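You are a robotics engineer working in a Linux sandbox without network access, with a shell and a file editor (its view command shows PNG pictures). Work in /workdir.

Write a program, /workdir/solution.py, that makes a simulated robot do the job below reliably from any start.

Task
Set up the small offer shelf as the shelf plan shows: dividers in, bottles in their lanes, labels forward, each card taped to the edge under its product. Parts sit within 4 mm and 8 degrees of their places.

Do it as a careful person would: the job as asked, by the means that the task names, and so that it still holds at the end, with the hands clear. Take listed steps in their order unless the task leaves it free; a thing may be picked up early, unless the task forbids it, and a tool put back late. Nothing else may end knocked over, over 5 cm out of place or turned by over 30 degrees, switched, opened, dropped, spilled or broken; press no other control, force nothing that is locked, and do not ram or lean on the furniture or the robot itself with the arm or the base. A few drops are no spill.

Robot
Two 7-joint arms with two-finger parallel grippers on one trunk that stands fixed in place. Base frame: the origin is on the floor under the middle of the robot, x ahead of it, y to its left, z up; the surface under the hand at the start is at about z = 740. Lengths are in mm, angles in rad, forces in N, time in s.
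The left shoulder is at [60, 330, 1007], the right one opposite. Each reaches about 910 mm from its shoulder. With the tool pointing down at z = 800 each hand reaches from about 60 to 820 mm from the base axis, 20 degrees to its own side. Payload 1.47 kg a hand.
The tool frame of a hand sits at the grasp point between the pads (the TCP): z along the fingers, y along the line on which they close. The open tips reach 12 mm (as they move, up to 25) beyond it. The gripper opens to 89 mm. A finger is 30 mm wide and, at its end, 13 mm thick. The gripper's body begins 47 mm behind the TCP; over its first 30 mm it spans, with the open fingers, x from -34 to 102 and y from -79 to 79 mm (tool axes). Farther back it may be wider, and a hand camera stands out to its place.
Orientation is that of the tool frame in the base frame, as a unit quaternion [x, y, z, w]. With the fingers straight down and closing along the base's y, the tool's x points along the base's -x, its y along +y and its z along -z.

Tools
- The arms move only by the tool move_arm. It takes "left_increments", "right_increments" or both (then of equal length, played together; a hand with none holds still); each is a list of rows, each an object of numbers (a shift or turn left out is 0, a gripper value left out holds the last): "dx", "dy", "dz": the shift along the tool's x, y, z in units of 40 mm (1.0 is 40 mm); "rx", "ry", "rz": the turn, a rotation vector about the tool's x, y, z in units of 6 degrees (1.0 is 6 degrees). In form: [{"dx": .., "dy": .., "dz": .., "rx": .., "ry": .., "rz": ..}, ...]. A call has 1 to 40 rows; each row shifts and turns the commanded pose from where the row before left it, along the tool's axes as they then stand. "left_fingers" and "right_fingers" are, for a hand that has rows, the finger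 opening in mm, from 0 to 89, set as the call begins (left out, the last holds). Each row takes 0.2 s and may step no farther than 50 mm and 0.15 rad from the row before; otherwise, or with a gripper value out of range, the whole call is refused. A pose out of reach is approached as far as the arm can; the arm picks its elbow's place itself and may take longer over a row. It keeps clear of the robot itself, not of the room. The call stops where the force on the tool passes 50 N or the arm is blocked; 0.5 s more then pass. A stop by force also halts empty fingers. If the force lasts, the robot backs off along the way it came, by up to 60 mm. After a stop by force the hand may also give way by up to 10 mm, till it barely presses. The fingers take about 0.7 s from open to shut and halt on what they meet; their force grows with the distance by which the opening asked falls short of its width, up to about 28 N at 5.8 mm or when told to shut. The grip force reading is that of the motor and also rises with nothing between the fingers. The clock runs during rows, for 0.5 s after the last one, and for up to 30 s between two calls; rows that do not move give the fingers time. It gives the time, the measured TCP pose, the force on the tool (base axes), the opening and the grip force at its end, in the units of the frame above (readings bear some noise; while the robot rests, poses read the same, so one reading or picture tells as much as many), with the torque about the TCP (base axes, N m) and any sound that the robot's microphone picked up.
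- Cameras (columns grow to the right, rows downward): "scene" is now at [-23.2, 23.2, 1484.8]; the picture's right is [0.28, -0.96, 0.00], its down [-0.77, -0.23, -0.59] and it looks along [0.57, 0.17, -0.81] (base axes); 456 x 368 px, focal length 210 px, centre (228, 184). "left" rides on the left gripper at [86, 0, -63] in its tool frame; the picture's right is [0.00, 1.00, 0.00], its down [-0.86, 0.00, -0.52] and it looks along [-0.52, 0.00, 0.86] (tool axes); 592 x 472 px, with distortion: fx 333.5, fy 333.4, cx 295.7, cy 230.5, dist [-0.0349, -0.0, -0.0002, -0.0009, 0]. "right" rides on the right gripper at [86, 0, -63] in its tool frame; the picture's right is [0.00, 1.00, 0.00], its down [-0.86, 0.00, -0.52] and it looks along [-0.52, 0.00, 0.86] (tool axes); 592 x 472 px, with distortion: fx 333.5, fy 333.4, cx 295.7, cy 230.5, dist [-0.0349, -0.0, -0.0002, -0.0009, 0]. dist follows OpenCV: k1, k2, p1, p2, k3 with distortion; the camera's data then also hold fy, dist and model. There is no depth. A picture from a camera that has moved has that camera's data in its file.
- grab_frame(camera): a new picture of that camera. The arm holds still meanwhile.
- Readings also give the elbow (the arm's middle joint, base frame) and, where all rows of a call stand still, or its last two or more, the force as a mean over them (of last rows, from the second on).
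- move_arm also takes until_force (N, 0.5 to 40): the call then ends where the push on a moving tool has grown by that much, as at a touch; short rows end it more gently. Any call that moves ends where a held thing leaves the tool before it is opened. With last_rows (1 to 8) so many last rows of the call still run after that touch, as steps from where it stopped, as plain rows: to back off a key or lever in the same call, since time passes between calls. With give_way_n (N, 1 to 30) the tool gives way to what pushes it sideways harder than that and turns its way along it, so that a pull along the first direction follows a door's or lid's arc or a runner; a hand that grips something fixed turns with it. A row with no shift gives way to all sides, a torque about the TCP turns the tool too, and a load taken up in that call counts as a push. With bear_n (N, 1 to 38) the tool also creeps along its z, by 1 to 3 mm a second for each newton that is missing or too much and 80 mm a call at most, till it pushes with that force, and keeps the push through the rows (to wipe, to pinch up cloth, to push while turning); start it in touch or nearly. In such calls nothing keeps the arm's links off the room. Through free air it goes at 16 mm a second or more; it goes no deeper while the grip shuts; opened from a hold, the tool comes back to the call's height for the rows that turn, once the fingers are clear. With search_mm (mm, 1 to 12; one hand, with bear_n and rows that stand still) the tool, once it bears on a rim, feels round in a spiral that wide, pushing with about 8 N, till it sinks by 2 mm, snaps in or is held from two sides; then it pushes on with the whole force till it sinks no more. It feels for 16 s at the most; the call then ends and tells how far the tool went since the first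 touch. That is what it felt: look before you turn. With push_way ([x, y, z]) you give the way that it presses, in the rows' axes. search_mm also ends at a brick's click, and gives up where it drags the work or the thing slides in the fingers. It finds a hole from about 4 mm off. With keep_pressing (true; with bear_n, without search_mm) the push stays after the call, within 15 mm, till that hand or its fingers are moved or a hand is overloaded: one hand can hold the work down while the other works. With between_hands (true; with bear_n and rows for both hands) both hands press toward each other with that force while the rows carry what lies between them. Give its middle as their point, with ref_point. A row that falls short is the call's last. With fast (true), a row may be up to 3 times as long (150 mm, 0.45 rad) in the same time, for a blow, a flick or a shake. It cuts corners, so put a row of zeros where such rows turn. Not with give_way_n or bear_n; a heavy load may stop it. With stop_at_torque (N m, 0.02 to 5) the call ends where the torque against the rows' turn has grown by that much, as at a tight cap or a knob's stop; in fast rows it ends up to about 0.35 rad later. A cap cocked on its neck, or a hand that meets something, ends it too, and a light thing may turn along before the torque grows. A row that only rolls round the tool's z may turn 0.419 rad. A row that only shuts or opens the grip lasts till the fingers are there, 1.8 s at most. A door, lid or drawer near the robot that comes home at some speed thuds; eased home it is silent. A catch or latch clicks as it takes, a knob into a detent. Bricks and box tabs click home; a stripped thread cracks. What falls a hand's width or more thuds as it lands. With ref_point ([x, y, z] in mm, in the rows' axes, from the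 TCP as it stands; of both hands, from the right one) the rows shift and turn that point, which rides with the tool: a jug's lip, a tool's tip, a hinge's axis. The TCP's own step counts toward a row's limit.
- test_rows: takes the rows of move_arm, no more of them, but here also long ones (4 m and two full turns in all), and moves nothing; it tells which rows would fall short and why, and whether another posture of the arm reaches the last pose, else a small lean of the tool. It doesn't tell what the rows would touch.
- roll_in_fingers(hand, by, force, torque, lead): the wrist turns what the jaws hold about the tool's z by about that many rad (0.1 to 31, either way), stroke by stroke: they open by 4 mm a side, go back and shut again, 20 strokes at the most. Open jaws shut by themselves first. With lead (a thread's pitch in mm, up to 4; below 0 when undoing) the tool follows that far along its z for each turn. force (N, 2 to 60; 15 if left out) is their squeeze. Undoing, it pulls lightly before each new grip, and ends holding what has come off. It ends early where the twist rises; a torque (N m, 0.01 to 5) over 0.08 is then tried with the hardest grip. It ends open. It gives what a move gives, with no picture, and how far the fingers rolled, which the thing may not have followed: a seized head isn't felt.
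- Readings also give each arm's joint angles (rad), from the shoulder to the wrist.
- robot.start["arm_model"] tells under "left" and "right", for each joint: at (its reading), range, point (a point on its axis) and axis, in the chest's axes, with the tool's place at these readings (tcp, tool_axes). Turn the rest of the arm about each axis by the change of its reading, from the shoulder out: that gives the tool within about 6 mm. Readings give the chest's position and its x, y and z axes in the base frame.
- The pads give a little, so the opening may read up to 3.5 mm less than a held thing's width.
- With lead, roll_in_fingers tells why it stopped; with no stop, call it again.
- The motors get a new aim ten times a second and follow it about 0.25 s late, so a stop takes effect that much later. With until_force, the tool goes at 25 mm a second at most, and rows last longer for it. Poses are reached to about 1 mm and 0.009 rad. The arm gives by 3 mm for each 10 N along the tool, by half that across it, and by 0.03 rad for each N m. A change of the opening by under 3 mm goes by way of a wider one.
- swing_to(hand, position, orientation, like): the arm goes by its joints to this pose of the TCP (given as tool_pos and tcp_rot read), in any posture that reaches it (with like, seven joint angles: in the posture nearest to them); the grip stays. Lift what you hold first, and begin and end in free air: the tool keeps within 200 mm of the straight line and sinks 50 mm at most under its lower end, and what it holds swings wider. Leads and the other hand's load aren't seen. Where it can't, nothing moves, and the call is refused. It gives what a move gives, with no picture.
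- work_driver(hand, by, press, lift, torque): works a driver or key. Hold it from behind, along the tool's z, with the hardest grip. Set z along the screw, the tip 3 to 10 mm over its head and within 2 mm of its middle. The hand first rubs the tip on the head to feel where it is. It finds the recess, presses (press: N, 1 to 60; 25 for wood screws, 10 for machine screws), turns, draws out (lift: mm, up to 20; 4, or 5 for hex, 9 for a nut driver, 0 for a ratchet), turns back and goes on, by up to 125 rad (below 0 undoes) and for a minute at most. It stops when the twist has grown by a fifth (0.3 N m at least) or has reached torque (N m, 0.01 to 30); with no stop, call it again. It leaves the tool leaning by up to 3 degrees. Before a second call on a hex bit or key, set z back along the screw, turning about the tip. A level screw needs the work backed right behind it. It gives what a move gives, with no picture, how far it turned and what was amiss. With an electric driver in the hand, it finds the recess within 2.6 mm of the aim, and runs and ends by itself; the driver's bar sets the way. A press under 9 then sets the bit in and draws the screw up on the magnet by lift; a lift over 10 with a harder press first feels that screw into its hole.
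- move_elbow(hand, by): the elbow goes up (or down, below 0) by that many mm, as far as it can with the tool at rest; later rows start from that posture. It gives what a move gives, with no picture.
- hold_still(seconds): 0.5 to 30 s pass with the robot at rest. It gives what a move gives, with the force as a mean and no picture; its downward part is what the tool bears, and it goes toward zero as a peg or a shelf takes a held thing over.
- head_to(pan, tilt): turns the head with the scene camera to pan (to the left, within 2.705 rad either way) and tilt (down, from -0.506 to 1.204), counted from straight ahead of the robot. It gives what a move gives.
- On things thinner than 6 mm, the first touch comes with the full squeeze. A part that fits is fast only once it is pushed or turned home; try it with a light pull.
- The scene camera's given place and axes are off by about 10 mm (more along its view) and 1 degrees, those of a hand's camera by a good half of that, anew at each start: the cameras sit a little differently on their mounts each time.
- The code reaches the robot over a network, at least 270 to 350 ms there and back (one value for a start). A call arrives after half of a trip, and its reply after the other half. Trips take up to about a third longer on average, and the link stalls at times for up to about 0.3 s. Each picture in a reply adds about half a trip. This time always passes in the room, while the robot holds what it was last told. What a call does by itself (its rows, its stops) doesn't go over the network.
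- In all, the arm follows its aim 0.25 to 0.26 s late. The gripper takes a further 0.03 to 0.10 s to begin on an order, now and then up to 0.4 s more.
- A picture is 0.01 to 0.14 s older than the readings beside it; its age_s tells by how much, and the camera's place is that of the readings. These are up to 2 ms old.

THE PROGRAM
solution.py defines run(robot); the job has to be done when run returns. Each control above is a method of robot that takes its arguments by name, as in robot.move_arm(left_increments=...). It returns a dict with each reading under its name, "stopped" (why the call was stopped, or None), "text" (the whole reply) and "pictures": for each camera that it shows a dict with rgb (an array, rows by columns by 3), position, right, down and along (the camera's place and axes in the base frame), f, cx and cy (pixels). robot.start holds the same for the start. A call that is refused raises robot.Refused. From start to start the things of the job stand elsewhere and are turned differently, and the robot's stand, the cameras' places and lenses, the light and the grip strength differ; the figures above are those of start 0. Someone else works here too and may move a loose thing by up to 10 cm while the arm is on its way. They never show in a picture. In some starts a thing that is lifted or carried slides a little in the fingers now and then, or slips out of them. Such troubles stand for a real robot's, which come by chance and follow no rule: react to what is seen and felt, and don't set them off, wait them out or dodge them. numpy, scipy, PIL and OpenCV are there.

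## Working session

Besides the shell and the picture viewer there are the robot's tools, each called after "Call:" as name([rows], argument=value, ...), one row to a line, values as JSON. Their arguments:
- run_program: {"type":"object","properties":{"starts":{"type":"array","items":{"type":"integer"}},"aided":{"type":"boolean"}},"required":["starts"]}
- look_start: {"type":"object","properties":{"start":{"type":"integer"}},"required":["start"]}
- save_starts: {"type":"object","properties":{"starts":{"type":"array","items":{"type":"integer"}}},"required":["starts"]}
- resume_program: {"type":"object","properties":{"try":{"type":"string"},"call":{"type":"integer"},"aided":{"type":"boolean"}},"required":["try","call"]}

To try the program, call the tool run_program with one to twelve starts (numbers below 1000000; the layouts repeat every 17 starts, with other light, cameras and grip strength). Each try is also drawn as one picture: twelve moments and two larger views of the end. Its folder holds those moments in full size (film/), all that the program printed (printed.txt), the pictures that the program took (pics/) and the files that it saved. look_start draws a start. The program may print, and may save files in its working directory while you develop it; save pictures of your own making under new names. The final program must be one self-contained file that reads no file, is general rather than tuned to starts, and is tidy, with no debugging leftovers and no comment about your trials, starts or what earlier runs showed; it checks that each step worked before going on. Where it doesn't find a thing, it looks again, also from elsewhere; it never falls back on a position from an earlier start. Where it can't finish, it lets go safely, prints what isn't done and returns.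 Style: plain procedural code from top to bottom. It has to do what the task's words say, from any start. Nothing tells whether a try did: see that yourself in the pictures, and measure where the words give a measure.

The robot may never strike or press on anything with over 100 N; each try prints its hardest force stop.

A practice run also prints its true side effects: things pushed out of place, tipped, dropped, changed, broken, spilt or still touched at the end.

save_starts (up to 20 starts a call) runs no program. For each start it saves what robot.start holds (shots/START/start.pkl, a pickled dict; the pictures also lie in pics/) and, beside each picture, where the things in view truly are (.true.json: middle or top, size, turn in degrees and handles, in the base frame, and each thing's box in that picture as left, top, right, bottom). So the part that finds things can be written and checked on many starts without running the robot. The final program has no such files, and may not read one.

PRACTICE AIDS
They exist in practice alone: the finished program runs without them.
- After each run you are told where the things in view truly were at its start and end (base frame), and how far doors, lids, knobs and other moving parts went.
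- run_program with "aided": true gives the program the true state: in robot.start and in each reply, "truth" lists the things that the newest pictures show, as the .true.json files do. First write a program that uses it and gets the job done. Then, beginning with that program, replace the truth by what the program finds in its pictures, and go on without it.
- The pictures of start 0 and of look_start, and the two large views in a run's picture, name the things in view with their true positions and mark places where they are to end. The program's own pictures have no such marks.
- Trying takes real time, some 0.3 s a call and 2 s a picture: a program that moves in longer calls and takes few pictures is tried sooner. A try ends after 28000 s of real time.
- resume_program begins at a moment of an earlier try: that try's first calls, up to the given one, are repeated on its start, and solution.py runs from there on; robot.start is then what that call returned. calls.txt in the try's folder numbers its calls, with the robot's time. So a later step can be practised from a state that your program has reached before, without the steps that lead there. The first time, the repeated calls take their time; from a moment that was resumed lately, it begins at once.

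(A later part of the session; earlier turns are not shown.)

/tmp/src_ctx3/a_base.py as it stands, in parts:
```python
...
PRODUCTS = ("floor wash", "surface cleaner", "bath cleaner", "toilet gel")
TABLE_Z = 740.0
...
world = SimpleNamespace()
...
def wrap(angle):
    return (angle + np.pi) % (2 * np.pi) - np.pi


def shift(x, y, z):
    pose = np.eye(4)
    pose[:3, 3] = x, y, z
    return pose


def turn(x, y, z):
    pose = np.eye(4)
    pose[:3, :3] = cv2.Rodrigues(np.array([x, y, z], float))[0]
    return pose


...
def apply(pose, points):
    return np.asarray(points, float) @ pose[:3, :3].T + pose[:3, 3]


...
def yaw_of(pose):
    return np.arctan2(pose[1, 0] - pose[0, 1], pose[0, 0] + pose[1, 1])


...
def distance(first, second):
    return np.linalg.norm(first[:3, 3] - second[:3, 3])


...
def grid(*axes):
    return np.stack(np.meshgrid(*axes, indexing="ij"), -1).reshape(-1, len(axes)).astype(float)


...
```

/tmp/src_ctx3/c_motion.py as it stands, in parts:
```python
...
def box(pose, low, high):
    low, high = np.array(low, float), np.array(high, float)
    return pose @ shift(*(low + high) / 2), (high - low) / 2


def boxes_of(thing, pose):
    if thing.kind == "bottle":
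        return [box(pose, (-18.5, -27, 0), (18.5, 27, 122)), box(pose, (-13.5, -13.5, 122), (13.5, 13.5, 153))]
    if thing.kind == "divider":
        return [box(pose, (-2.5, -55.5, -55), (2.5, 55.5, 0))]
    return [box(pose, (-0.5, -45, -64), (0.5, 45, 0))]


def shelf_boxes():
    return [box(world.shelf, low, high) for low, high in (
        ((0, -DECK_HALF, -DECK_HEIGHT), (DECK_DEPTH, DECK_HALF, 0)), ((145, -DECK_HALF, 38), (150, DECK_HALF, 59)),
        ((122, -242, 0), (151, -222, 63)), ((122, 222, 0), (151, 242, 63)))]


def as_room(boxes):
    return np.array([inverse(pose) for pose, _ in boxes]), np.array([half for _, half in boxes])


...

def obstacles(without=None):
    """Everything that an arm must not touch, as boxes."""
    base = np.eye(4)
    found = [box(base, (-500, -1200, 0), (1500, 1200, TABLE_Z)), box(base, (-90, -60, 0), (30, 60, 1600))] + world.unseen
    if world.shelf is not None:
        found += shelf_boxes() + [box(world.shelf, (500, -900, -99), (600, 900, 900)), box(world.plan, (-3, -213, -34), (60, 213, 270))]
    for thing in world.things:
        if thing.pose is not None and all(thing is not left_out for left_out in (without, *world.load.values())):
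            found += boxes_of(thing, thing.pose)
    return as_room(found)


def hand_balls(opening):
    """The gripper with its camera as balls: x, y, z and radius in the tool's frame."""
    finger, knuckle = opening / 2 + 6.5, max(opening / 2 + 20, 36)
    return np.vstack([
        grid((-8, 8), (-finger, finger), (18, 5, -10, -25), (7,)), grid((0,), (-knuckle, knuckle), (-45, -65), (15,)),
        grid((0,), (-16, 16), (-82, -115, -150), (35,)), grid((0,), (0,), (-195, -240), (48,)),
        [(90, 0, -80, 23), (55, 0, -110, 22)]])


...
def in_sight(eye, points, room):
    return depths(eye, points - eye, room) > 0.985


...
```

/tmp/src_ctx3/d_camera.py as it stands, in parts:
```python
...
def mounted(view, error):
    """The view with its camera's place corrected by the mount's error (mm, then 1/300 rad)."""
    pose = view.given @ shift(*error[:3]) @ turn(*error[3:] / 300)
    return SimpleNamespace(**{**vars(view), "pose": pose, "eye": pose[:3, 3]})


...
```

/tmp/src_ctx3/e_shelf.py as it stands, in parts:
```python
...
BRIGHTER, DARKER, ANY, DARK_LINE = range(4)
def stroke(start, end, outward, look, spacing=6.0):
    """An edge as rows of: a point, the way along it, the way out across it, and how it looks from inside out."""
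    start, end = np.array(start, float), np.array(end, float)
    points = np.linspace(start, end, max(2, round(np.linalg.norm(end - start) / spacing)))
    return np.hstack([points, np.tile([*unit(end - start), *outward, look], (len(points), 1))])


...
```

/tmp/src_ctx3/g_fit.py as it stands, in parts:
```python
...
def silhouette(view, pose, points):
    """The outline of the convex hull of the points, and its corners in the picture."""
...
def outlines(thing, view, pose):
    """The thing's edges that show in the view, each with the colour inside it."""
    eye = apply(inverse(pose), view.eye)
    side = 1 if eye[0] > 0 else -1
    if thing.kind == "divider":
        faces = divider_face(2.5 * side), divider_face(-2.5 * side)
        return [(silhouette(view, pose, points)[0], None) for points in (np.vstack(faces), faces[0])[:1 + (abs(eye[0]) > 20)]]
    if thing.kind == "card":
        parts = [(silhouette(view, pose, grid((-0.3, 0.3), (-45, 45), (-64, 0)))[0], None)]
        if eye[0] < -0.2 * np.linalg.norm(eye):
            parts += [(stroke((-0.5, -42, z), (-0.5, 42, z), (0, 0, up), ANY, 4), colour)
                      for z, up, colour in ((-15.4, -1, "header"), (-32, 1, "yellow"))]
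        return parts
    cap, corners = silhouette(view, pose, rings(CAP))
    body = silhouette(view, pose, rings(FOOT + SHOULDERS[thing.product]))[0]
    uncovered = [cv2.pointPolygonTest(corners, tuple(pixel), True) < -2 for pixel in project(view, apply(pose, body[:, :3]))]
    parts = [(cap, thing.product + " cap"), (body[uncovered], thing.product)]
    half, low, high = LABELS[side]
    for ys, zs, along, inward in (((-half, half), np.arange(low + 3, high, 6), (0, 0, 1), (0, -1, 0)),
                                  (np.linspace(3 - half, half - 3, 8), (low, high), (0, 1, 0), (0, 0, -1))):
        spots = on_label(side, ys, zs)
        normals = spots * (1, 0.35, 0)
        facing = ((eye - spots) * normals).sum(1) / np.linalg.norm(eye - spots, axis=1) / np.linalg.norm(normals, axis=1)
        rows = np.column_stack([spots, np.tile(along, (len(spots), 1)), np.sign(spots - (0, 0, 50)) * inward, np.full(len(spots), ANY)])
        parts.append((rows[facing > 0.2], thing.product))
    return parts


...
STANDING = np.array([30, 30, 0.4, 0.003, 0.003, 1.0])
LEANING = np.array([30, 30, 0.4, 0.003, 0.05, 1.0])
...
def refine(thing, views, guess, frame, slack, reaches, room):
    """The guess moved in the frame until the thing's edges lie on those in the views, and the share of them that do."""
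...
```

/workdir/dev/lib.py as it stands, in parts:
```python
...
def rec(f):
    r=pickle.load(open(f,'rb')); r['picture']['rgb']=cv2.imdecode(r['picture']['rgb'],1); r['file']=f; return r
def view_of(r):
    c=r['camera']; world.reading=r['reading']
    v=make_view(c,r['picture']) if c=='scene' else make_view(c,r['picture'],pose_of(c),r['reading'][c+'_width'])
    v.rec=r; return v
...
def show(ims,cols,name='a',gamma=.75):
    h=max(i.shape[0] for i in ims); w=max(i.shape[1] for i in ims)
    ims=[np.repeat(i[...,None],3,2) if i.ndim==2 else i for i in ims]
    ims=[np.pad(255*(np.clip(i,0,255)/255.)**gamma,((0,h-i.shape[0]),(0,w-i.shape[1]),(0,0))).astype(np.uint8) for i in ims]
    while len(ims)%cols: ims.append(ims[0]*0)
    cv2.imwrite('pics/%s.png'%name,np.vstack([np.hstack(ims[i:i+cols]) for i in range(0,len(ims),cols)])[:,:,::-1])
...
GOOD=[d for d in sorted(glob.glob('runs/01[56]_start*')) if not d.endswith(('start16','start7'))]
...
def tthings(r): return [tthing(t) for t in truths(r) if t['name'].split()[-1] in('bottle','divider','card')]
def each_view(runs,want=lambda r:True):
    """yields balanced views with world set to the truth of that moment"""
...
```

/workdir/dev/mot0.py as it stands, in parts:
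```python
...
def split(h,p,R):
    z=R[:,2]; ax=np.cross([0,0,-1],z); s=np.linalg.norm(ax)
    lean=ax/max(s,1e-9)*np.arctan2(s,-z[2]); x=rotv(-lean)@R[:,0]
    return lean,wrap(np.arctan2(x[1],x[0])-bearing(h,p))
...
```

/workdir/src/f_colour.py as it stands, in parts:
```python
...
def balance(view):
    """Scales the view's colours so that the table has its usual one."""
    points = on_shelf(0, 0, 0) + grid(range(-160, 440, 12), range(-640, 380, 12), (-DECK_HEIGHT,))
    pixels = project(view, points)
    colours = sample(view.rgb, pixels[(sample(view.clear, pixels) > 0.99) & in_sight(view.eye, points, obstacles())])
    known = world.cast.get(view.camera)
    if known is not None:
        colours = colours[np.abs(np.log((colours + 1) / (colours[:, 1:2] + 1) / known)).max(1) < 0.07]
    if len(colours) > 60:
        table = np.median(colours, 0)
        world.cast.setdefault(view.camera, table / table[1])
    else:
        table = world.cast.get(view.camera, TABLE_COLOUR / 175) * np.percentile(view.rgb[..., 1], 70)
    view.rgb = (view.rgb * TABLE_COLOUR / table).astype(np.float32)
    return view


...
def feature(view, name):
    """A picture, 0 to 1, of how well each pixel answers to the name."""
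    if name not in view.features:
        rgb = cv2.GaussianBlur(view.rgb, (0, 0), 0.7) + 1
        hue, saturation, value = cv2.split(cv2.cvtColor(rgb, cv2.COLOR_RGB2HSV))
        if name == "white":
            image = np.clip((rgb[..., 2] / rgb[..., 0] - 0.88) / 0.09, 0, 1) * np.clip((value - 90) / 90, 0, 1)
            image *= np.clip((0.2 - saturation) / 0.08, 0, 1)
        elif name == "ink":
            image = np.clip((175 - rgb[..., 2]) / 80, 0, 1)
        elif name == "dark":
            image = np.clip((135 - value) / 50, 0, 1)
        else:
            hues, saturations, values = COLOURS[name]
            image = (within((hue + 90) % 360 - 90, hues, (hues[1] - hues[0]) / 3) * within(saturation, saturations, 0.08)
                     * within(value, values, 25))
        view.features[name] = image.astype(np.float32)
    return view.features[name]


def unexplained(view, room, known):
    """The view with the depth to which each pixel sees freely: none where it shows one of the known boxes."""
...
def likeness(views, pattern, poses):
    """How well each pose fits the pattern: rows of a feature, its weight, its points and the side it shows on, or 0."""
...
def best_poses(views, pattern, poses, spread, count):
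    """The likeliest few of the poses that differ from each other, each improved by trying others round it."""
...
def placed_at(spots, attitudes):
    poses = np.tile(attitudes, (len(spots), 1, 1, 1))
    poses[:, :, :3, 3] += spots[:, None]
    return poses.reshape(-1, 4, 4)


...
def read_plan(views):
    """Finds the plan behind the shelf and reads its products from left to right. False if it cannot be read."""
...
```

View /workdir/pics/a.png

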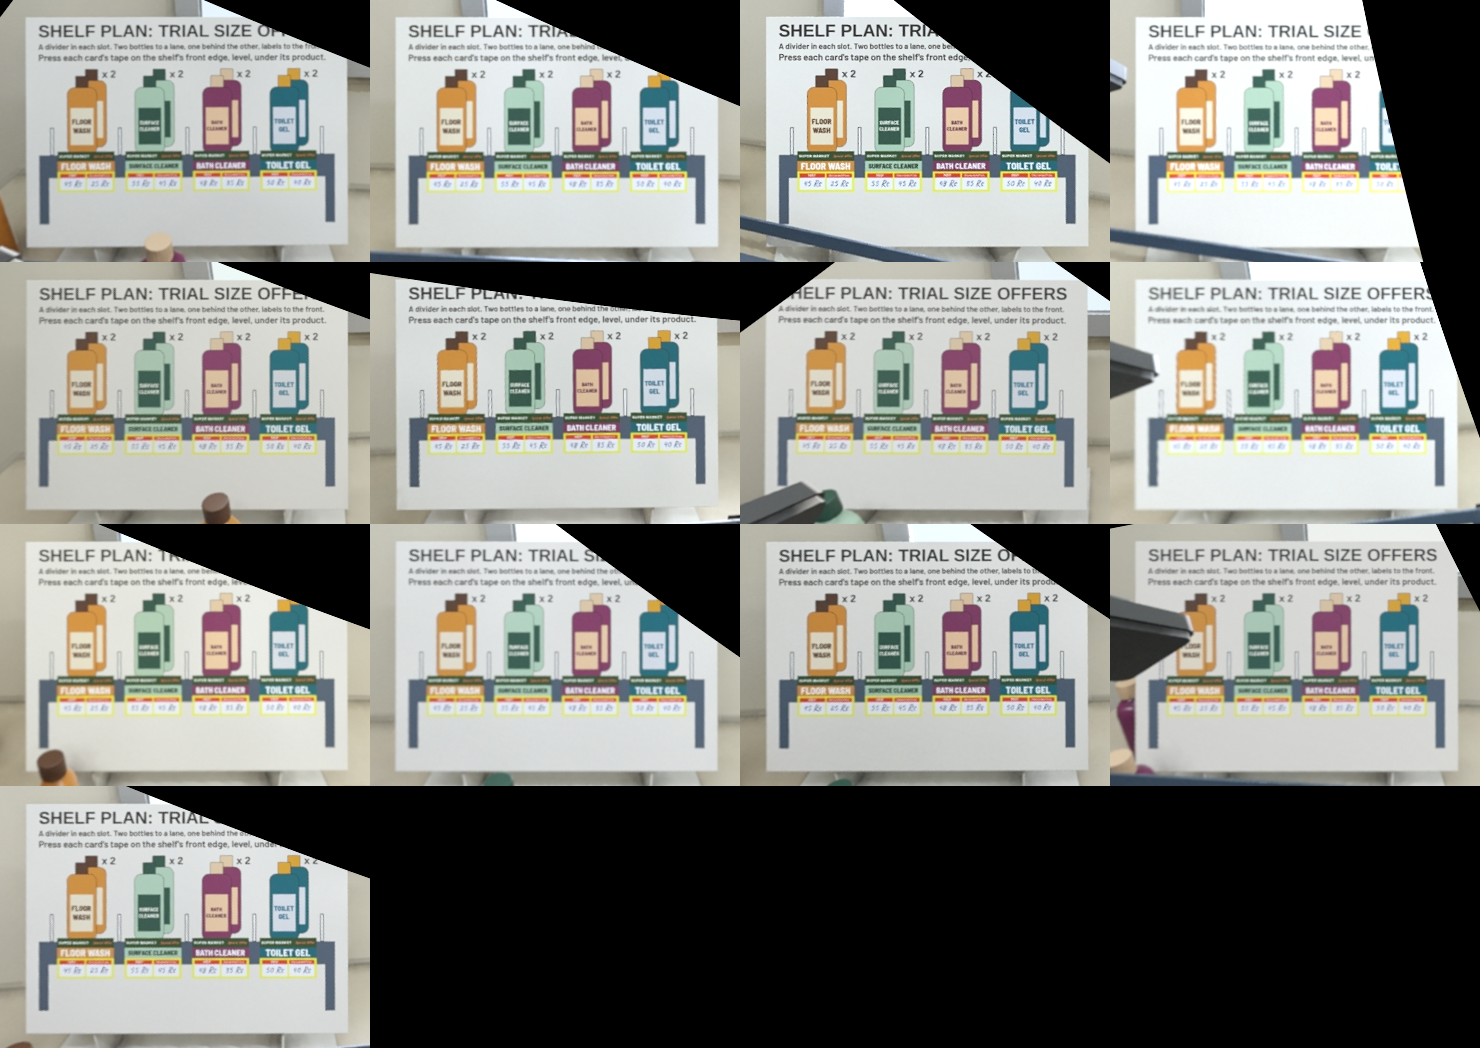

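```bash
cd /workdir && ls start0/pics shots/0 shots/0/pics; python3 -c "
import json
d=json.load(open('shots/0/pics/000_scene.true.json'))
print({k:(v if k!='things' else len(v)) for k,v in d.items()})
for t in d['things'][:18]: print(t)
" | cut -c1-260; tail -5 runs/015_start0/printed.txt
```

```text
shots/0:
pics
start.pkl

shots/0/pics:
000_left.json
000_left.png
000_left.true.json
000_right.json
000_right.png
000_right.true.json
000_scene.json
000_scene.png
000_scene.true.json

start0/pics:
000_left.json
000_left.png
000_right.json
000_right.png
000_scene.json
000_scene.png
{'time_s': 0.0, 'things': 16}
{'name': 'shelf divider', 'centre': [344.0, -190.0, 775.0], 'size': [5.0, 111.0, 55.0], 'yaw': -5.0, 'tilt': 0, 'foot_top_z': [748.0, 803.0], 'box': [295, 225, 330, 242]}
{'name': 'shelf divider', 'centre': [393.0, -194.0, 775.0], 'size': [5.0, 111.0, 55.0], 'yaw': -5.0, 'tilt': 0, 'foot_top_z': [748.0, 803.0], 'box': [298, 213, 331, 230]}
{'name': 'shelf divider', 'centre': [443.0, -199.0, 775.0], 'size': [5.0, 111.0, 55.0], 'yaw': -5.0, 'tilt': 0, 'foot_top_z': [748.0, 803.0], 'box': [300, 203, 333, 219]}
{'name': 'shelf divider', 'centre': [493.0, -203.0, 775.0], 'size': [5.0, 111.0, 55.0], 'yaw': -5.0, 'tilt': 0, 'foot_top_z': [748.0, 803.0], 'box': [302, 193, 334, 209]}
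{'name': 'shelf divider', 'centre': [543.0, -207.0, 775.0], 'size': [5.0, 111.0, 55.0], 'yaw': -5.0, 'tilt': 0, 'foot_top_z': [748.0, 803.0], 'box': [304, 183, 335, 199]}
{'name': 'small floor wash bottle', 'centre': [776.0, 468.0, 816.0], 'size': [54.0, 36.0, 153.0], 'yaw': -133.0, 'tilt': 0, 'foot_top_z': [740.0, 893.0]}
{'name': 'small floor wash bottle', 'centre': [654.0, 454.0, 816.0], 'size': [54.0, 36.0, 153.0], 'yaw': 163.0, 'tilt': 0, 'foot_top_z': [740.0, 893.0]}
{'name': 'small surface cleaner bottle', 'centre': [698.0, 539.0, 816.0], 'size': [54.0, 37.0, 153.0], 'yaw': -15.0, 'tilt': 0, 'foot_top_z': [740.0, 893.0], 'box': [163, 112, 176, 138]}
{'name': 'small surface cleaner bottle', 'centre': [431.0, 301.0, 816.0], 'size': [54.0, 37.0, 153.0], 'yaw': -151.0, 'tilt': 0, 'foot_top_z': [740.0, 893.0], 'box': [188, 161, 201, 191]}
{'name': 'small bath cleaner bottle', 'centre': [664.0, 173.0, 816.0], 'size': [54.0, 37.0, 153.0], 'yaw': 113.0, 'tilt': 0, 'foot_top_z': [740.0, 893.0], 'box': [233, 129, 246, 148]}
{'name': 'small bath cleaner bottle', 'centre': [501.0, 426.0, 816.0], 'size': [54.0, 37.0, 153.0], 'yaw': 168.0, 'tilt': 0, 'foot_top_z': [740.0, 893.0], 'box': [166, 141, 180, 172]}
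{'name': 'small toilet gel bottle', 'centre': [419.0, 544.0, 816.0], 'size': [54.0, 36.0, 153.0], 'yaw': 44.0, 'tilt': 0, 'foot_top_z': [740.0, 893.0], 'box': [129, 149, 149, 179]}
{'name': 'small toilet gel bottle', 'centre': [530.0, 536.0, 816.0], 'size': [54.0, 36.0, 153.0], 'yaw': -27.0, 'tilt': 0, 'foot_top_z': [740.0, 893.0], 'box': [146, 131, 164, 162]}
{'name': 'floor wash card', 'centre': [321.0, 88.0, 778.0], 'size': [90.0, 64.0, 1.0], 'yaw': -92.0, 'tilt': 91, 'foot_top_z': [746.0, 810.0], 'box': [226, 210, 249, 223]}
{'name': 'surface cleaner card', 'centre': [328.0, 311.0, 778.0], 'size': [90.0, 64.0, 1.0], 'yaw': -92.0, 'tilt': 91, 'foot_top_z': [746.0, 810.0], 'box': [171, 193, 194, 206]}
{'name': 'bath cleaner card', 'centre': [317.0, -24.0, 778.0], 'size': [90.0, 64.0, 1.0], 'yaw': -92.0, 'tilt': 91, 'foot_top_z': [746.0, 810.0], 'box': [254, 219, 280, 232]}
t=94 c32 v13 cal 0.92 [471.28 140.8  844.19] 16
t=94 c32 v13 True [281.  24.   0.] 6.109192432133407 True
[dev] real 1102 s, cpu 33 s, calls 401, pictures 82, clock 977
```

View /workdir/start0/pics/000_right.png

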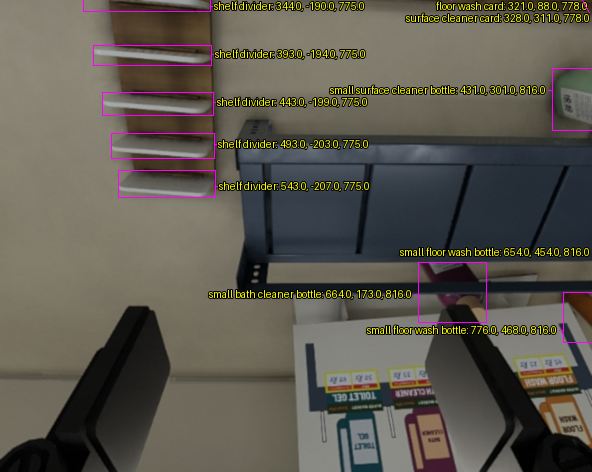

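```bash
cd /workdir && python3 - <<'E'
s=open('src/c_motion.py').read()
a=s.index('def obstacles('); b=s.index('def hand_balls')
s=s[:a]+'''def loose_boxes(without=None):
    """The plan and the things whose places are known, apart from those in the hands."""
    found = [] if world.plan is None else [box(world.plan, (-3, -213, -34), (60, 213, 270))]
    for thing in world.things:
        if thing.pose is not None and all(thing is not left_out for left_out in (without, *world.load.values())):
            found += boxes_of(thing, thing.pose)
    return found


def obstacles(without=None, unseen=True):
    """Everything that an arm must not touch, with the space that it has not yet seen into."""
    base = np.eye(4)
    found = [box(base, (-500, -1200, 0), (1500, 1200, TABLE_Z)), box(base, (-90, -60, 0), (30, 60, 1600))]
    if world.shelf is not None:
        found += shelf_boxes() + [box(world.shelf, (500, -900, -99), (600, 900, 900))]
    return as_room(found + loose_boxes(without) + world.unseen * unseen)


'''+s[b:]
open('src/c_motion.py','w').write(s)
s=open('src/f_colour.py').read()
s=s.replace("in_sight(view.eye, points, obstacles())])","in_sight(view.eye, points, obstacles(unseen=False))])")
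open('src/f_colour.py','w').write(s)
s=open('src/g_fit.py').read()
a=s.index('    if thing.kind == "card":\n        parts'); b=s.index('    cap, corners')
s=s[:a]+'''    if thing.kind == "card":
        if eye[0] > -0.2 * np.linalg.norm(eye):
            return [(silhouette(view, pose, grid((-0.4, 0.4), (-45, 45), (-64, 0)))[0], None)]
        bands = (("header", 0, -15.4), (thing.product, -15.4, -32), ("yellow", -32, -64))
        parts = [(stroke((-0.4, y, top - 2), (-0.4, y, foot + 2), (0, y, 0), ANY, 2.5), colour)
                 for colour, top, foot in bands for y in (-45, 45)]
        return parts + [(stroke((-0.4, -42, z), (-0.4, 42, z), (0, 0, up), ANY, 4), colour) for colour, z, up in (
            ("header", 0, 1), ("header", -15.4, -1), ("yellow", -32, 1), ("yellow", -64, -1))]
'''+s[b:]
open('src/g_fit.py','w').write(s)
open('src/g_find.py','w').write('')
E
rm src/g_find.py; cat > src/g_hunt.py <<'E'


# ---------------------------------------------------------------- finding things

def pattern_of(thing):
    """The colours on a thing and round it; the search begins from the middle of the first row."""
    if thing.kind == "bottle":
        return [(thing.product, 0.3, grid((0,), (-19, 0, 19), (92, 104)), 0),
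                (thing.product, 0.3, grid((0,), (-24, 24), (8, 35, 62)), 0),
                (thing.product + " cap", 0.4, grid((-6, 6), (-6, 6), (138, 149)), 0)]
    if thing.kind == "divider":
        return [("white", 0.5, grid((0,), range(-44, 45, 11), (-2,)), 0),
                ("white", 0.5, grid((0,), (-51, -25, 0, 25, 51), (-16, -32, -48)), 0),
                ("white", -0.5, np.vstack([grid((0,), (-63, 63), (-8, -25, -42)), grid((0,), (-40, 0, 40), (8, -63))]), 0)]
    ys = np.linspace(-42, 42, 7)
    return [("header", 0.3, grid((0,), ys, (-3, -12.5)), -1), (thing.product, 0.45, grid((0,), ys, (-17.5, -30)), -1),
            ("yellow", 0.25, np.vstack([grid((0,), ys, (-33.7,)), grid((0,), (-43.5, 0, 43.5), (-39, -45))]), -1)]


def fit(thing, views, poses, frame_slack, spread, count=4):
    """The best fit that the poses lead to, as the share of its edges that are seen and its pose."""
    room = obstacles(thing, unseen=False)
    fits = []
    for likely, pose in best_poses(views, pattern_of(thing), poses, spread, count):
        if likely > 0.2:
            share, pose = refine(thing, views, pose, pose, frame_slack, (6, 4, 3, 2), room)
            fits.append((share, likeness(views, pattern_of(thing), pose[None])[0], pose))
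    return max(fits, key=lambda each: each[0] + each[1], default=(0, 0, None))


def hunt(thing, views, spots, attitudes, slack, spread):
    """Searches the views for the thing at the spots and in the attitudes."""
    views = [unexplained(view, obstacles(thing, unseen=False), loose_boxes(thing)) for view in views]
    name, _, points, _ = pattern_of(thing)[0]
    evidence = likeness(views, [(name, 1, [(0, 0, 0)], 0)], placed_at(spots, [np.eye(4)]))
    spots = spots[np.argsort(-evidence * np.random.default_rng(0).uniform(0.6, 1, len(spots)))[:250]]
    return fit(thing, views, placed_at(spots, attitudes @ shift(*-points.mean(0))), slack, spread)


def turned(step, whole=360):
    return np.array([turn(0, 0, yaw) for yaw in np.radians(range(0, whole, step))])


def hunt_standing(thing, views):
    level, cell, attitudes = {"bottle": (98, 8, turned(60, 180)), "divider": (61, 4, turned(10, 180)), "card": (62.3, 4, turned(10))}[thing.kind]
    spots = apply(world.shelf, grid(range(-300, 480, cell), range(-560, 560, cell), (0,)))
    spots[:, 2] = TABLE_Z + level
    return hunt(thing, views, spots, attitudes, STANDING if thing.kind == "bottle" else LEANING,
                np.array([4, 4, 0, 0, 0, 0.5] if thing.kind == "bottle" else [2.5, 6, 0, 0, 0, 0.06]))
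E
cat > dev/t_survey.py <<'E'
exec(open('dev/lib.py').read())
runs=[d for d in GOOD if len(sys.argv)<2 or d.split('start')[1] in sys.argv[1:]]
for d in runs:
    vs=list(each_view([d],lambda r:'survey' in r['tag'] and r['camera']!='scene'))
    vs=[mounted(v,world.mount[v.camera]) for v in vs]
    T={}
    for v in vs:
        for t in tthings(v.rec): T[tuple(t.truth['centre'])]=t
    T=list(T.values()); world.things=[]; world.plan=None
    vs=[balance(mounted(view_of(rec(v.rec['file'])),world.mount[v.camera])) for v in vs]
    read_plan([vs[i] for i in (0,3,6,9)]); t0=time.time(); out=[]
    for kind,prod in [('bottle',p) for p in PRODUCTS]*2+[('card',p) for p in PRODUCTS]+[('divider',None)]*6:
        th=SimpleNamespace(kind=kind,product=prod,pose=None); share,lk,pose=hunt_standing(th,vs)
        if pose is None: out.append('%s none'%kind[0]); continue
        th.pose=pose; world.things.append(th)
        c=[t for t in T if t.kind==kind and t.product==prod]
        e=''
        if c:
            t=min(c,key=lambda t:distance(t.pose,pose)); e='%.1f/%.0f'%(distance(t.pose,pose),np.degrees(wrap(2*(yaw_of(pose)-yaw_of(t.pose)))/2))
        out.append('%s %.2f %.2f %s'%(kind[0],share,lk,e))
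    print(d[-7:],'%.0fs'%(time.time()-t0),' | '.join(out),flush=True)
E
export OMP_NUM_THREADS=1 OPENBLAS_NUM_THREADS=1; (python3 dev/t_survey.py 0 1 4 10 11 13 > /tmp/o1 &  python3 dev/t_survey.py 14 2 3 5 6 8 9 > /tmp/o2; wait; cat /tmp/o1 /tmp/o2)
```

```text
_start0 31s b 0.64 0.85 0.5/2 | b 0.73 0.86 0.5/0 | b 0.54 0.62 1.0/0 | b 0.55 0.30 0.4/0 | b 0.64 0.80 0.4/-0 | b 0.55 0.73 0.9/-1 | b 0.42 0.66 1.1/-5 | b 0.38 0.32 0.4/1 | c 0.49 0.24 1.3/0 | c 0.35 0.18 0.9/0 | c none | c 0.50 0.10  | d 0.86 0.65 1.4/-0 | d 0.48 0.51 306.4/10 | d 0.42 0.41 460.7/10 | d 0.82 0.46 1.5/-0 | d 0.71 0.47 19.8/1 | d 0.43 0.32 661.3/-80
_start1 27s b 0.60 0.82 0.4/-0 | b 0.39 0.53 1.3/-1 | b 0.54 0.73 0.8/0 | b 0.46 0.61 0.7/0 | b 0.62 0.80 0.3/-0 | b 0.32 0.59 1.0/-4 | b 0.64 0.43 0.4/-1 | b 0.38 0.63 0.8/3 | c 0.37 0.20 218.2/-1 | c none | c none | c 0.49 0.17  | d 0.85 0.54 0.9/-1 | d 0.69 0.55 0.6/-0 | d 0.79 0.43 6.5/-0 | d 0.72 0.47 0.4/-0 | d 0.47 0.52 4.7/-0 | d 0.51 0.42 133.6/-0
_start4 30s b 0.51 0.67 0.8/0 | b 0.60 0.77 0.7/0 | b 0.63 0.48 0.6/-0 | b 0.60 0.66 1.1/0 | b 0.51 0.46 0.7/-2 | b 0.61 0.72 0.5/1 | b 0.56 0.53 0.9/-1 | b 0.62 0.28 0.7/1 | c 0.59 0.22 223.9/-1 | c 0.62 0.19 112.8/-0 | c 0.56 0.21 0.7/-0 | c none | d 0.74 0.66 1.3/1 | d 0.69 0.60 0.8/0 | d 0.60 0.56 345.9/-7 | d 0.82 0.58 0.7/0 | d 0.68 0.50 1.3/-1 | d 0.43 0.43 230.3/11
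start10 33s b 0.42 0.76 1.5/-1 | b 0.68 0.72 1.3/-1 | b 0.60 0.83 2.6/1 | b 0.39 0.68 1.0/2 | b 0.62 0.27 1.2/3 | b 0.46 0.81 1.2/-2 | b 0.43 0.60 1.1/-1 | b 0.43 0.50 1.3/-1 | c 0.53 0.20 0.7/0 | c 0.49 0.33 0.6/-1 | c none | c none | d 0.76 0.67 1.8/0 | d 0.66 0.62 0.8/-1 | d 0.63 0.62 1.4/-0 | d 0.64 0.61 5.4/-0 | d 0.40 0.56 295.0/31 | d 0.67 0.55 1.1/-0
start11 33s b 0.77 0.82 0.6/-1 | b 0.54 0.35 0.9/-21 | b 0.57 0.67 0.7/-1 | b 0.47 0.75 0.4/-0 | b 0.67 0.84 0.8/-1 | b 0.31 0.31 0.6/-1 | b 0.36 0.38 0.9/-4 | b 0.62 0.64 0.9/0 | c 0.45 0.19 12.8/-0 | c 0.52 0.11 1.0/0 | c none | c 0.53 0.18  | d 0.70 0.49 0.8/1 | d 0.77 0.55 0.7/0 | d 0.73 0.48 0.7/1 | d 0.42 0.48 277.9/28 | d 0.81 0.40 1.2/0 | d 0.78 0.43 1.1/0
start13 33s b 0.64 0.78 1.2/0 | b 0.64 0.82 1.8/-0 | b 0.65 0.62 0.7/1 | b 0.52 0.73 0.8/0 | b 0.69 0.62 1.2/-1 | b 0.52 0.40 0.8/-2 | b 0.50 0.64 0.7/-0 | b 0.57 0.47 0.7/-0 | c 0.50 0.25 1.6/1 | c 0.62 0.33 0.9/0 | c 0.57 0.22 223.5/0 | c none | d 0.45 0.64 399.9/27 | d 0.49 0.59 273.2/27 | d 0.52 0.49 482.9/27 | d 0.45 0.51 143.8/33 | d 0.09 0.43 856.7/-8 | d 0.20 0.40 883.4/-13
start14 32s b 0.56 0.80 0.9/5 | b 0.56 0.82 0.6/-0 | b 0.55 0.62 0.5/0 | b 0.70 0.70 0.9/0 | b 0.71 0.47 0.6/0 | b 0.54 0.74 0.9/-0 | b 0.37 0.68 0.4/1 | b 0.45 0.68 0.9/-0 | c 0.55 0.16 0.9/-0 | c 0.54 0.30 0.3/-0 | c 0.63 0.14 224.0/-0 | c none | d 0.83 0.72 1.6/0 | d 0.82 0.54 1.1/0 | d 0.88 0.47 1.1/1 | d 0.87 0.47 0.9/-0 | d 0.42 0.51 346.6/-12 | d 0.87 0.40 3.4/0
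_start2 27s b 0.57 0.71 1.1/0 | b 0.54 0.67 1.1/-2 | b 0.42 0.66 0.2/0 | b 0.38 0.31 0.7/-3 | b 0.54 0.67 1.2/1 | b 0.39 0.62 1.1/-4 | b 0.58 0.51 1.1/-1 | b 0.45 0.34 0.9/1 | c none | c 0.49 0.31 1.3/0 | c none | c none | d 0.80 0.66 0.3/0 | d 0.74 0.61 0.7/0 | d 0.67 0.61 0.8/0 | d 0.67 0.59 0.7/0 | d 0.45 0.58 204.0/-5 | d 0.46 0.54 311.3/-5
_start3 32s b 0.69 0.78 1.1/-0 | b 0.60 0.66 1.1/-1 | b 0.47 0.68 1.1/-2 | b 0.35 0.65 0.1/1 | b 0.55 0.79 1.5/-1 | b 0.55 0.74 1.0/-1 | b 0.40 0.53 1.1/-5 | b 0.43 0.50 0.7/2 | c 0.40 0.08 200.9/0 | c none | c none | c none | d 0.84 0.55 2.2/-0 | d 0.53 0.53 3.0/3 | d 0.55 0.52 2.6/2 | d 0.77 0.50 1.1/-0 | d 0.42 0.50 555.9/-81 | d 0.50 0.46 359.3/9
_start5 33s b 0.58 0.74 0.7/0 | b 0.63 0.78 0.9/-0 | b 0.57 0.72 0.6/-0 | b 0.46 0.59 0.4/-0 | b 0.61 0.55 0.4/0 | b 0.44 0.62 0.7/-0 | b 0.69 0.55 1.2/-1 | b 0.36 0.37 0.8/2 | c 0.33 0.16 224.9/-4 | c none | c none | c none | d 0.30 0.62 442.6/15 | d 0.54 0.49 16.1/0 | d 0.38 0.52 304.9/14 | d 0.69 0.35 178.6/14 | d 0.31 0.45 395.3/15 | d 0.51 0.38 282.8/10
_start6 36s b 0.83 0.83 0.5/-1 | b 0.66 0.65 1.5/1 | b 0.65 0.75 1.1/0 | b 0.41 0.62 0.8/-4 | b 0.74 0.85 0.5/-3 | b 0.60 0.34 0.8/4 | b 0.54 0.63 0.6/-1 | b 0.39 0.64 0.8/-0 | c 0.54 0.19 224.3/-0 | c 0.53 0.18 111.6/0 | c none | c none | d 0.77 0.69 0.8/0 | d 0.79 0.61 0.9/0 | d 0.75 0.54 0.3/0 | d 0.79 0.53 0.1/0 | d 0.39 0.51 153.2/-21 | d 0.40 0.48 276.0/-21
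_start8 32s b 0.53 0.71 0.5/0 | b 0.42 0.53 0.8/1 | b 0.51 0.66 1.0/3 | b 0.46 0.67 0.7/1 | b 0.55 0.71 1.1/0 | b 0.68 0.32 0.6/-3 | b 0.30 0.56 0.7/42 | b 0.32 0.64 0.7/1 | c 0.52 0.21 0.8/0 | c 0.54 0.27 1.0/1 | c none | c 0.56 0.16  | d 0.87 0.57 0.5/-0 | d 0.52 0.46 385.8/7 | d 0.69 0.49 1.3/0 | d 0.54 0.57 278.5/7 | d 0.81 0.43 0.9/-0 | d 0.54 0.37 481.1/6
_start9 35s b 0.73 0.77 1.0/0 | b 0.60 0.68 0.8/-1 | b 0.54 0.68 0.6/-0 | b 0.46 0.75 0.3/0 | b 0.58 0.75 0.5/4 | b 0.55 0.71 1.6/1 | b 0.45 0.41 0.9/-31 | b 0.43 0.61 0.5/0 | c 0.38 0.17 203.3/0 | c none | c none | c none | d 0.69 0.59 2.1/0 | d 0.63 0.57 1.7/-0 | d 0.71 0.46 24.7/0 | d 0.38 0.51 225.8/6 | d 0.29 0.52 359.7/3 | d 0.79 0.46 0.7/0
```

```bash
cd /workdir && cat > /tmp/t.py <<'E'
exec(open('dev/lib.py').read())
ims=[];ims2=[]
for d in ('runs/015_start0','runs/016_start13','runs/016_start5','runs/016_start3','runs/016_start9'):
    vs=list(each_view([d],lambda r:'survey' in r['tag'] and r['camera']!='scene'))
    f=lambda im: cv2.resize(im,None,fx=.55,fy=.55,interpolation=cv2.INTER_AREA)
    ims+=[f(vs[11].rgb),f(255*feature(vs[11],'white')),f(vs[10].rgb),f(255*feature(vs[10],'white')),f(255*np.dstack([feature(vs[10],'yellow'),feature(vs[10],'header'),feature(vs[10],'bath cleaner')]))]
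show(ims,5,gamma=1)
E
python3 /tmp/t.py
```

```text
(no output)
```

View /workdir/pics/a.png

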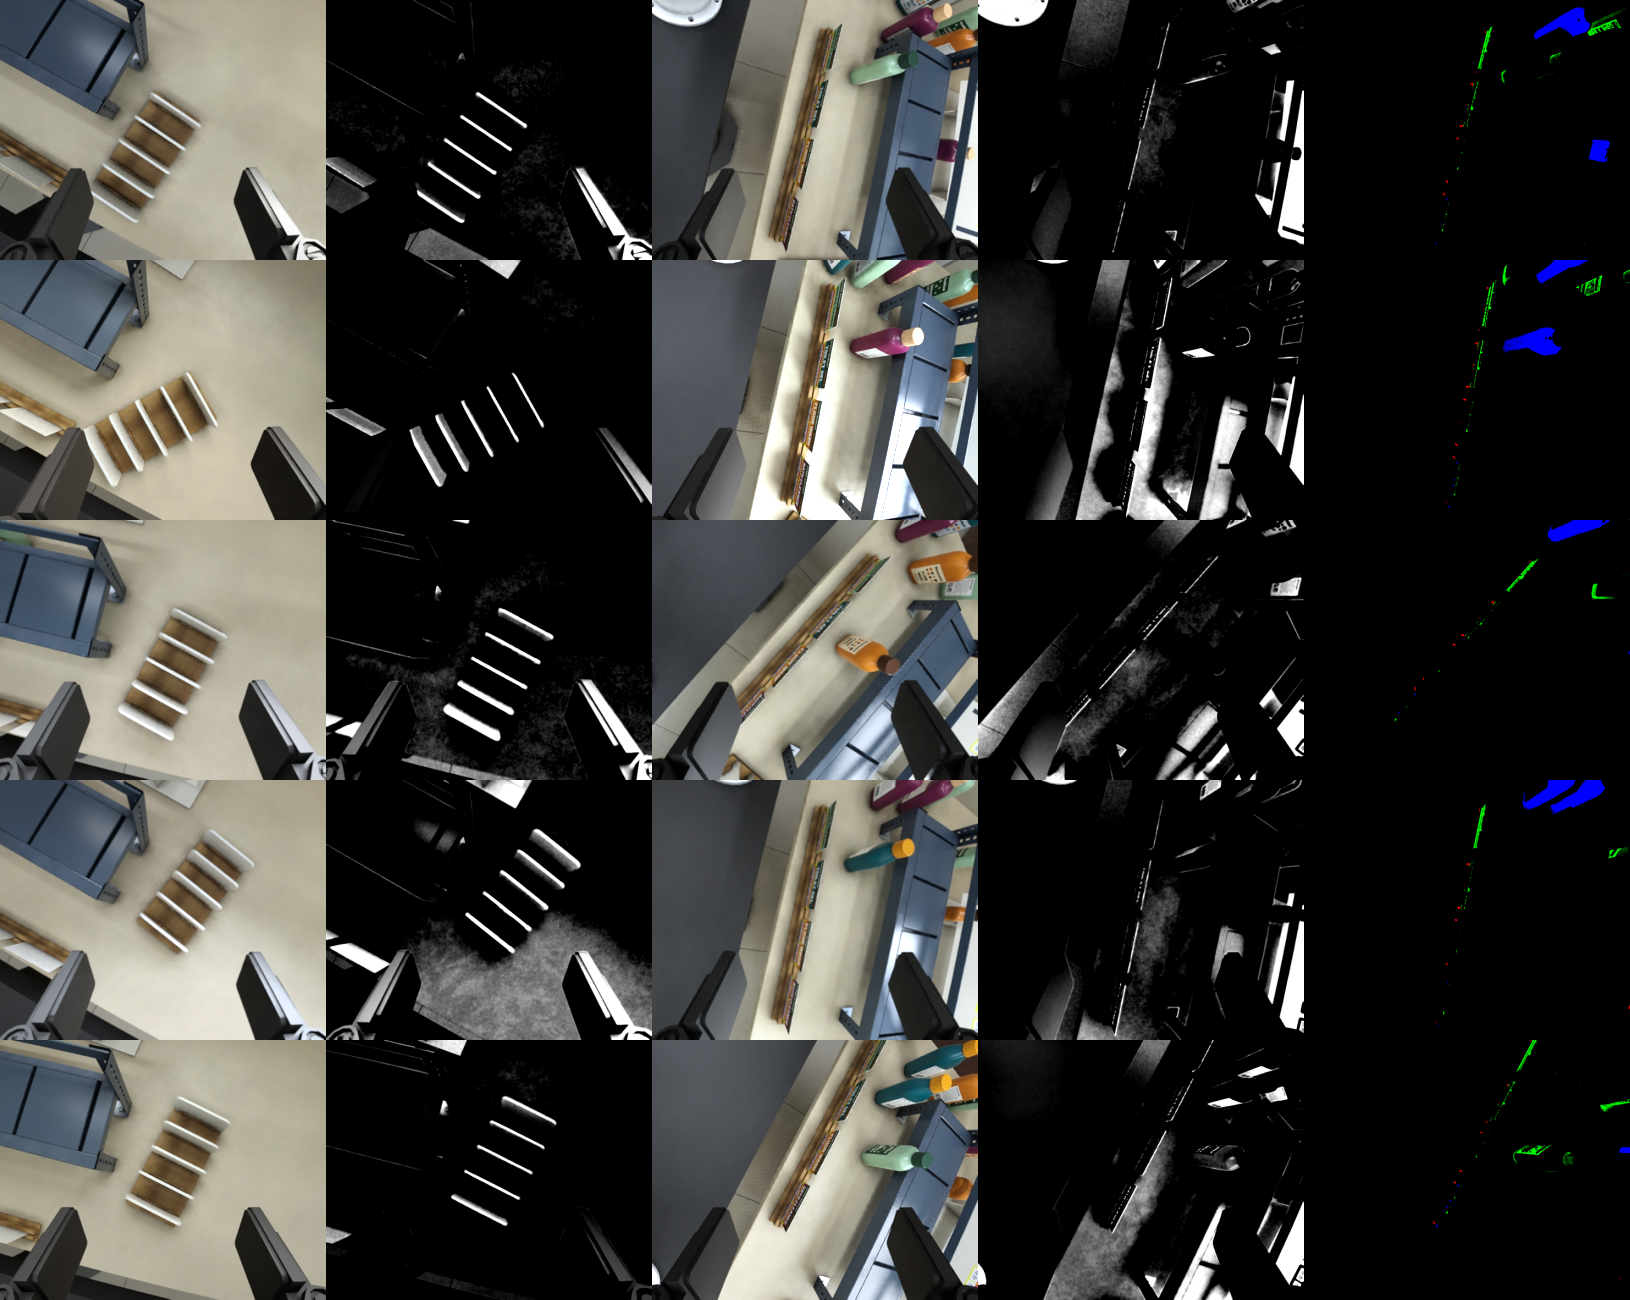

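```bash
cd /workdir && python3 - <<'E'
s=open('src/f_colour.py').read()
a=s.index('        if name == "white":'); b=s.index('        elif name == "ink"')
s=s[:a]+'''        if name in ("white line", "white patch"):
            blue, reach = rgb[..., 2], 17 if name == "white line" else 111
            around = cv2.morphologyEx(cv2.medianBlur(blue, 5), cv2.MORPH_OPEN, np.ones((reach, reach), np.uint8))
            image = np.clip((0.92 - around / blue) / 0.12, 0, 1) * np.clip((blue - 130) / 50, 0, 1)
            image *= np.clip((0.15 - saturation) / 0.06, 0, 1)
'''+s[b:]
s=s.replace('''        elif name == "dark":
            image = np.clip((135 - value) / 50, 0, 1)
''','')
s=s.replace("table = np.median(colours, 0)","table = np.percentile(colours, 65, axis=0)")
open('src/f_colour.py','w').write(s)
s=open('src/g_hunt.py').read()
a=s.index('        return [("white", 0.5'); b=s.index('    ys = np.linspace')
s=s[:a]+'''        return [("white line", 1.0, grid((0,), range(-48, 49, 8), (-1,)), 0),
                ("white line", -0.5, np.vstack([grid((0,), (-70, -62, 62, 70), (-1,)), grid((-9, 9), (-30, 0, 30), (2,))]), 0)]
'''+s[b:]
open('src/g_hunt.py','w').write(s)
s=open('dev/t_survey.py').read()
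s=s.replace("[('bottle',p) for p in PRODUCTS]*2+[('card',p) for p in PRODUCTS]+","[('bottle',p) for p in PRODUCTS]*3+")
s=s.replace("out.append('%s %.2f %.2f %s'%(kind[0],share,lk,e))","\n        if kind=='bottle' and len(world.things)<=8: continue\n        out.append('%s %.2f %.2f %s'%(kind[0],share,lk,e))\n        if kind=='bottle': world.things.pop()")
s=s.replace("hunt_standing(th,vs)","hunt_standing(th,vs if kind=='bottle' else vs[6:])")
open('dev/t_survey.py','w').write(s)
E
export OMP_NUM_THREADS=1 OPENBLAS_NUM_THREADS=1; (python3 dev/t_survey.py 0 1 4 10 11 13 > /tmp/o1 &  python3 dev/t_survey.py 14 2 3 5 6 8 9 > /tmp/o2; wait; cat /tmp/o1 /tmp/o2)
```

```text
_start0 22s b none | b none | b none | b none | d 0.86 0.88 1.8/-0 | d 0.88 0.85 1.9/0 | d 0.79 0.69 1.7/-0 | d 0.87 0.42 1.4/0 | d 0.77 0.50 2.5/0 | d 0.50 0.12 509.2/3
_start1 20s b 0.01 0.19 121.3/-15 | b none | b none | b none | d 0.89 0.77 1.2/-1 | d 0.80 0.85 2.0/-0 | d 0.72 0.92 1.0/-0 | d 0.60 0.84 1.3/-0 | d 0.59 0.81 1.1/-0 | d 0.43 0.34 368.1/-9
_start4 19s b none | b none | b none | b none | d 0.80 0.90 1.9/1 | d 0.88 0.67 1.5/0 | d 0.81 0.59 1.2/0 | d 0.83 0.58 1.8/1 | d 0.80 0.50 1.4/1 | d 0.58 0.29 474.6/-3
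start10 20s b none | b none | b none | b none | d 0.82 0.85 1.6/0 | d 0.80 0.69 1.6/-0 | d 0.68 0.77 6.6/-1 | d 0.68 0.67 1.2/-1 | d 0.74 0.53 1.3/-1 | d 0.35 0.35 397.5/22
start11 22s b 0.02 0.29 214.8/90 | b none | b none | b none | d 0.86 1.00 1.3/0 | d 0.83 0.81 1.2/-0 | d 0.82 0.76 1.0/0 | d 0.75 0.78 1.3/1 | d 0.82 0.62 1.3/0 | d 0.61 0.26 196.7/30
start13 21s b none | b none | b none | b none | d 0.77 0.60 5.3/-0 | d 0.81 0.54 1.7/-0 | d 0.78 0.50 2.9/-0 | d 0.78 0.45 1.9/-1 | d 0.45 0.42 5.6/-4 | d 0.54 0.27 370.7/34
start14 22s b 0.06 0.40 267.7/54 | b none | b none | b none | d 0.81 0.92 1.9/0 | d 0.87 0.68 1.4/0 | d 0.88 0.67 1.5/0 | d 0.88 0.73 1.3/1 | d 0.77 0.73 1.5/0 | d 0.59 0.00 26.6/1
_start2 18s b none | b none | b none | b none | d 0.86 0.88 1.0/0 | d 0.78 0.88 1.0/1 | d 0.73 0.88 1.3/1 | d 0.67 0.82 1.2/0 | d 0.81 0.47 1.2/0 | d 0.56 0.28 333.6/-5
_start3 19s b none | b none | b none | b none | d 0.88 0.80 2.5/-0 | d 0.76 0.76 1.9/0 | d 0.76 0.71 1.5/-0 | d 0.70 0.77 1.5/-0 | d 0.81 0.50 1.6/0 | d 0.41 0.37 233.8/6
_start5 21s b none | b none | b none | b none | d 0.66 0.77 1.4/-0 | d 0.63 0.50 1.4/-0 | d 0.67 0.60 3.1/-1 | d 0.91 0.50 1.2/-0 | d 0.83 0.53 4.0/-0 | d 0.47 0.33 304.8/19
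_start6 23s b 0.04 0.22 321.2/85 | b none | b none | b none | d 0.74 1.00 1.2/0 | d 0.75 0.96 1.1/0 | d 0.90 0.73 1.1/0 | d 0.79 0.79 1.2/0 | d 0.84 0.69 1.0/0 | d 0.56 0.17 387.4/-16
_start8 20s b none | b none | b none | b none | d 0.87 0.81 1.1/-1 | d 0.85 0.73 1.2/-0 | d 0.64 0.69 1.2/0 | d 0.69 0.61 1.4/-0 | d 0.84 0.50 1.1/-1 | d 0.52 0.42 392.5/3
_start9 25s b none | b none | b none | b none | d 0.88 0.72 2.0/0 | d 0.67 0.92 1.9/0 | d 0.74 0.73 1.3/0 | d 0.86 0.57 1.6/-0 | d 0.65 0.73 1.4/0 | d 0.58 0.31 306.8/12
```

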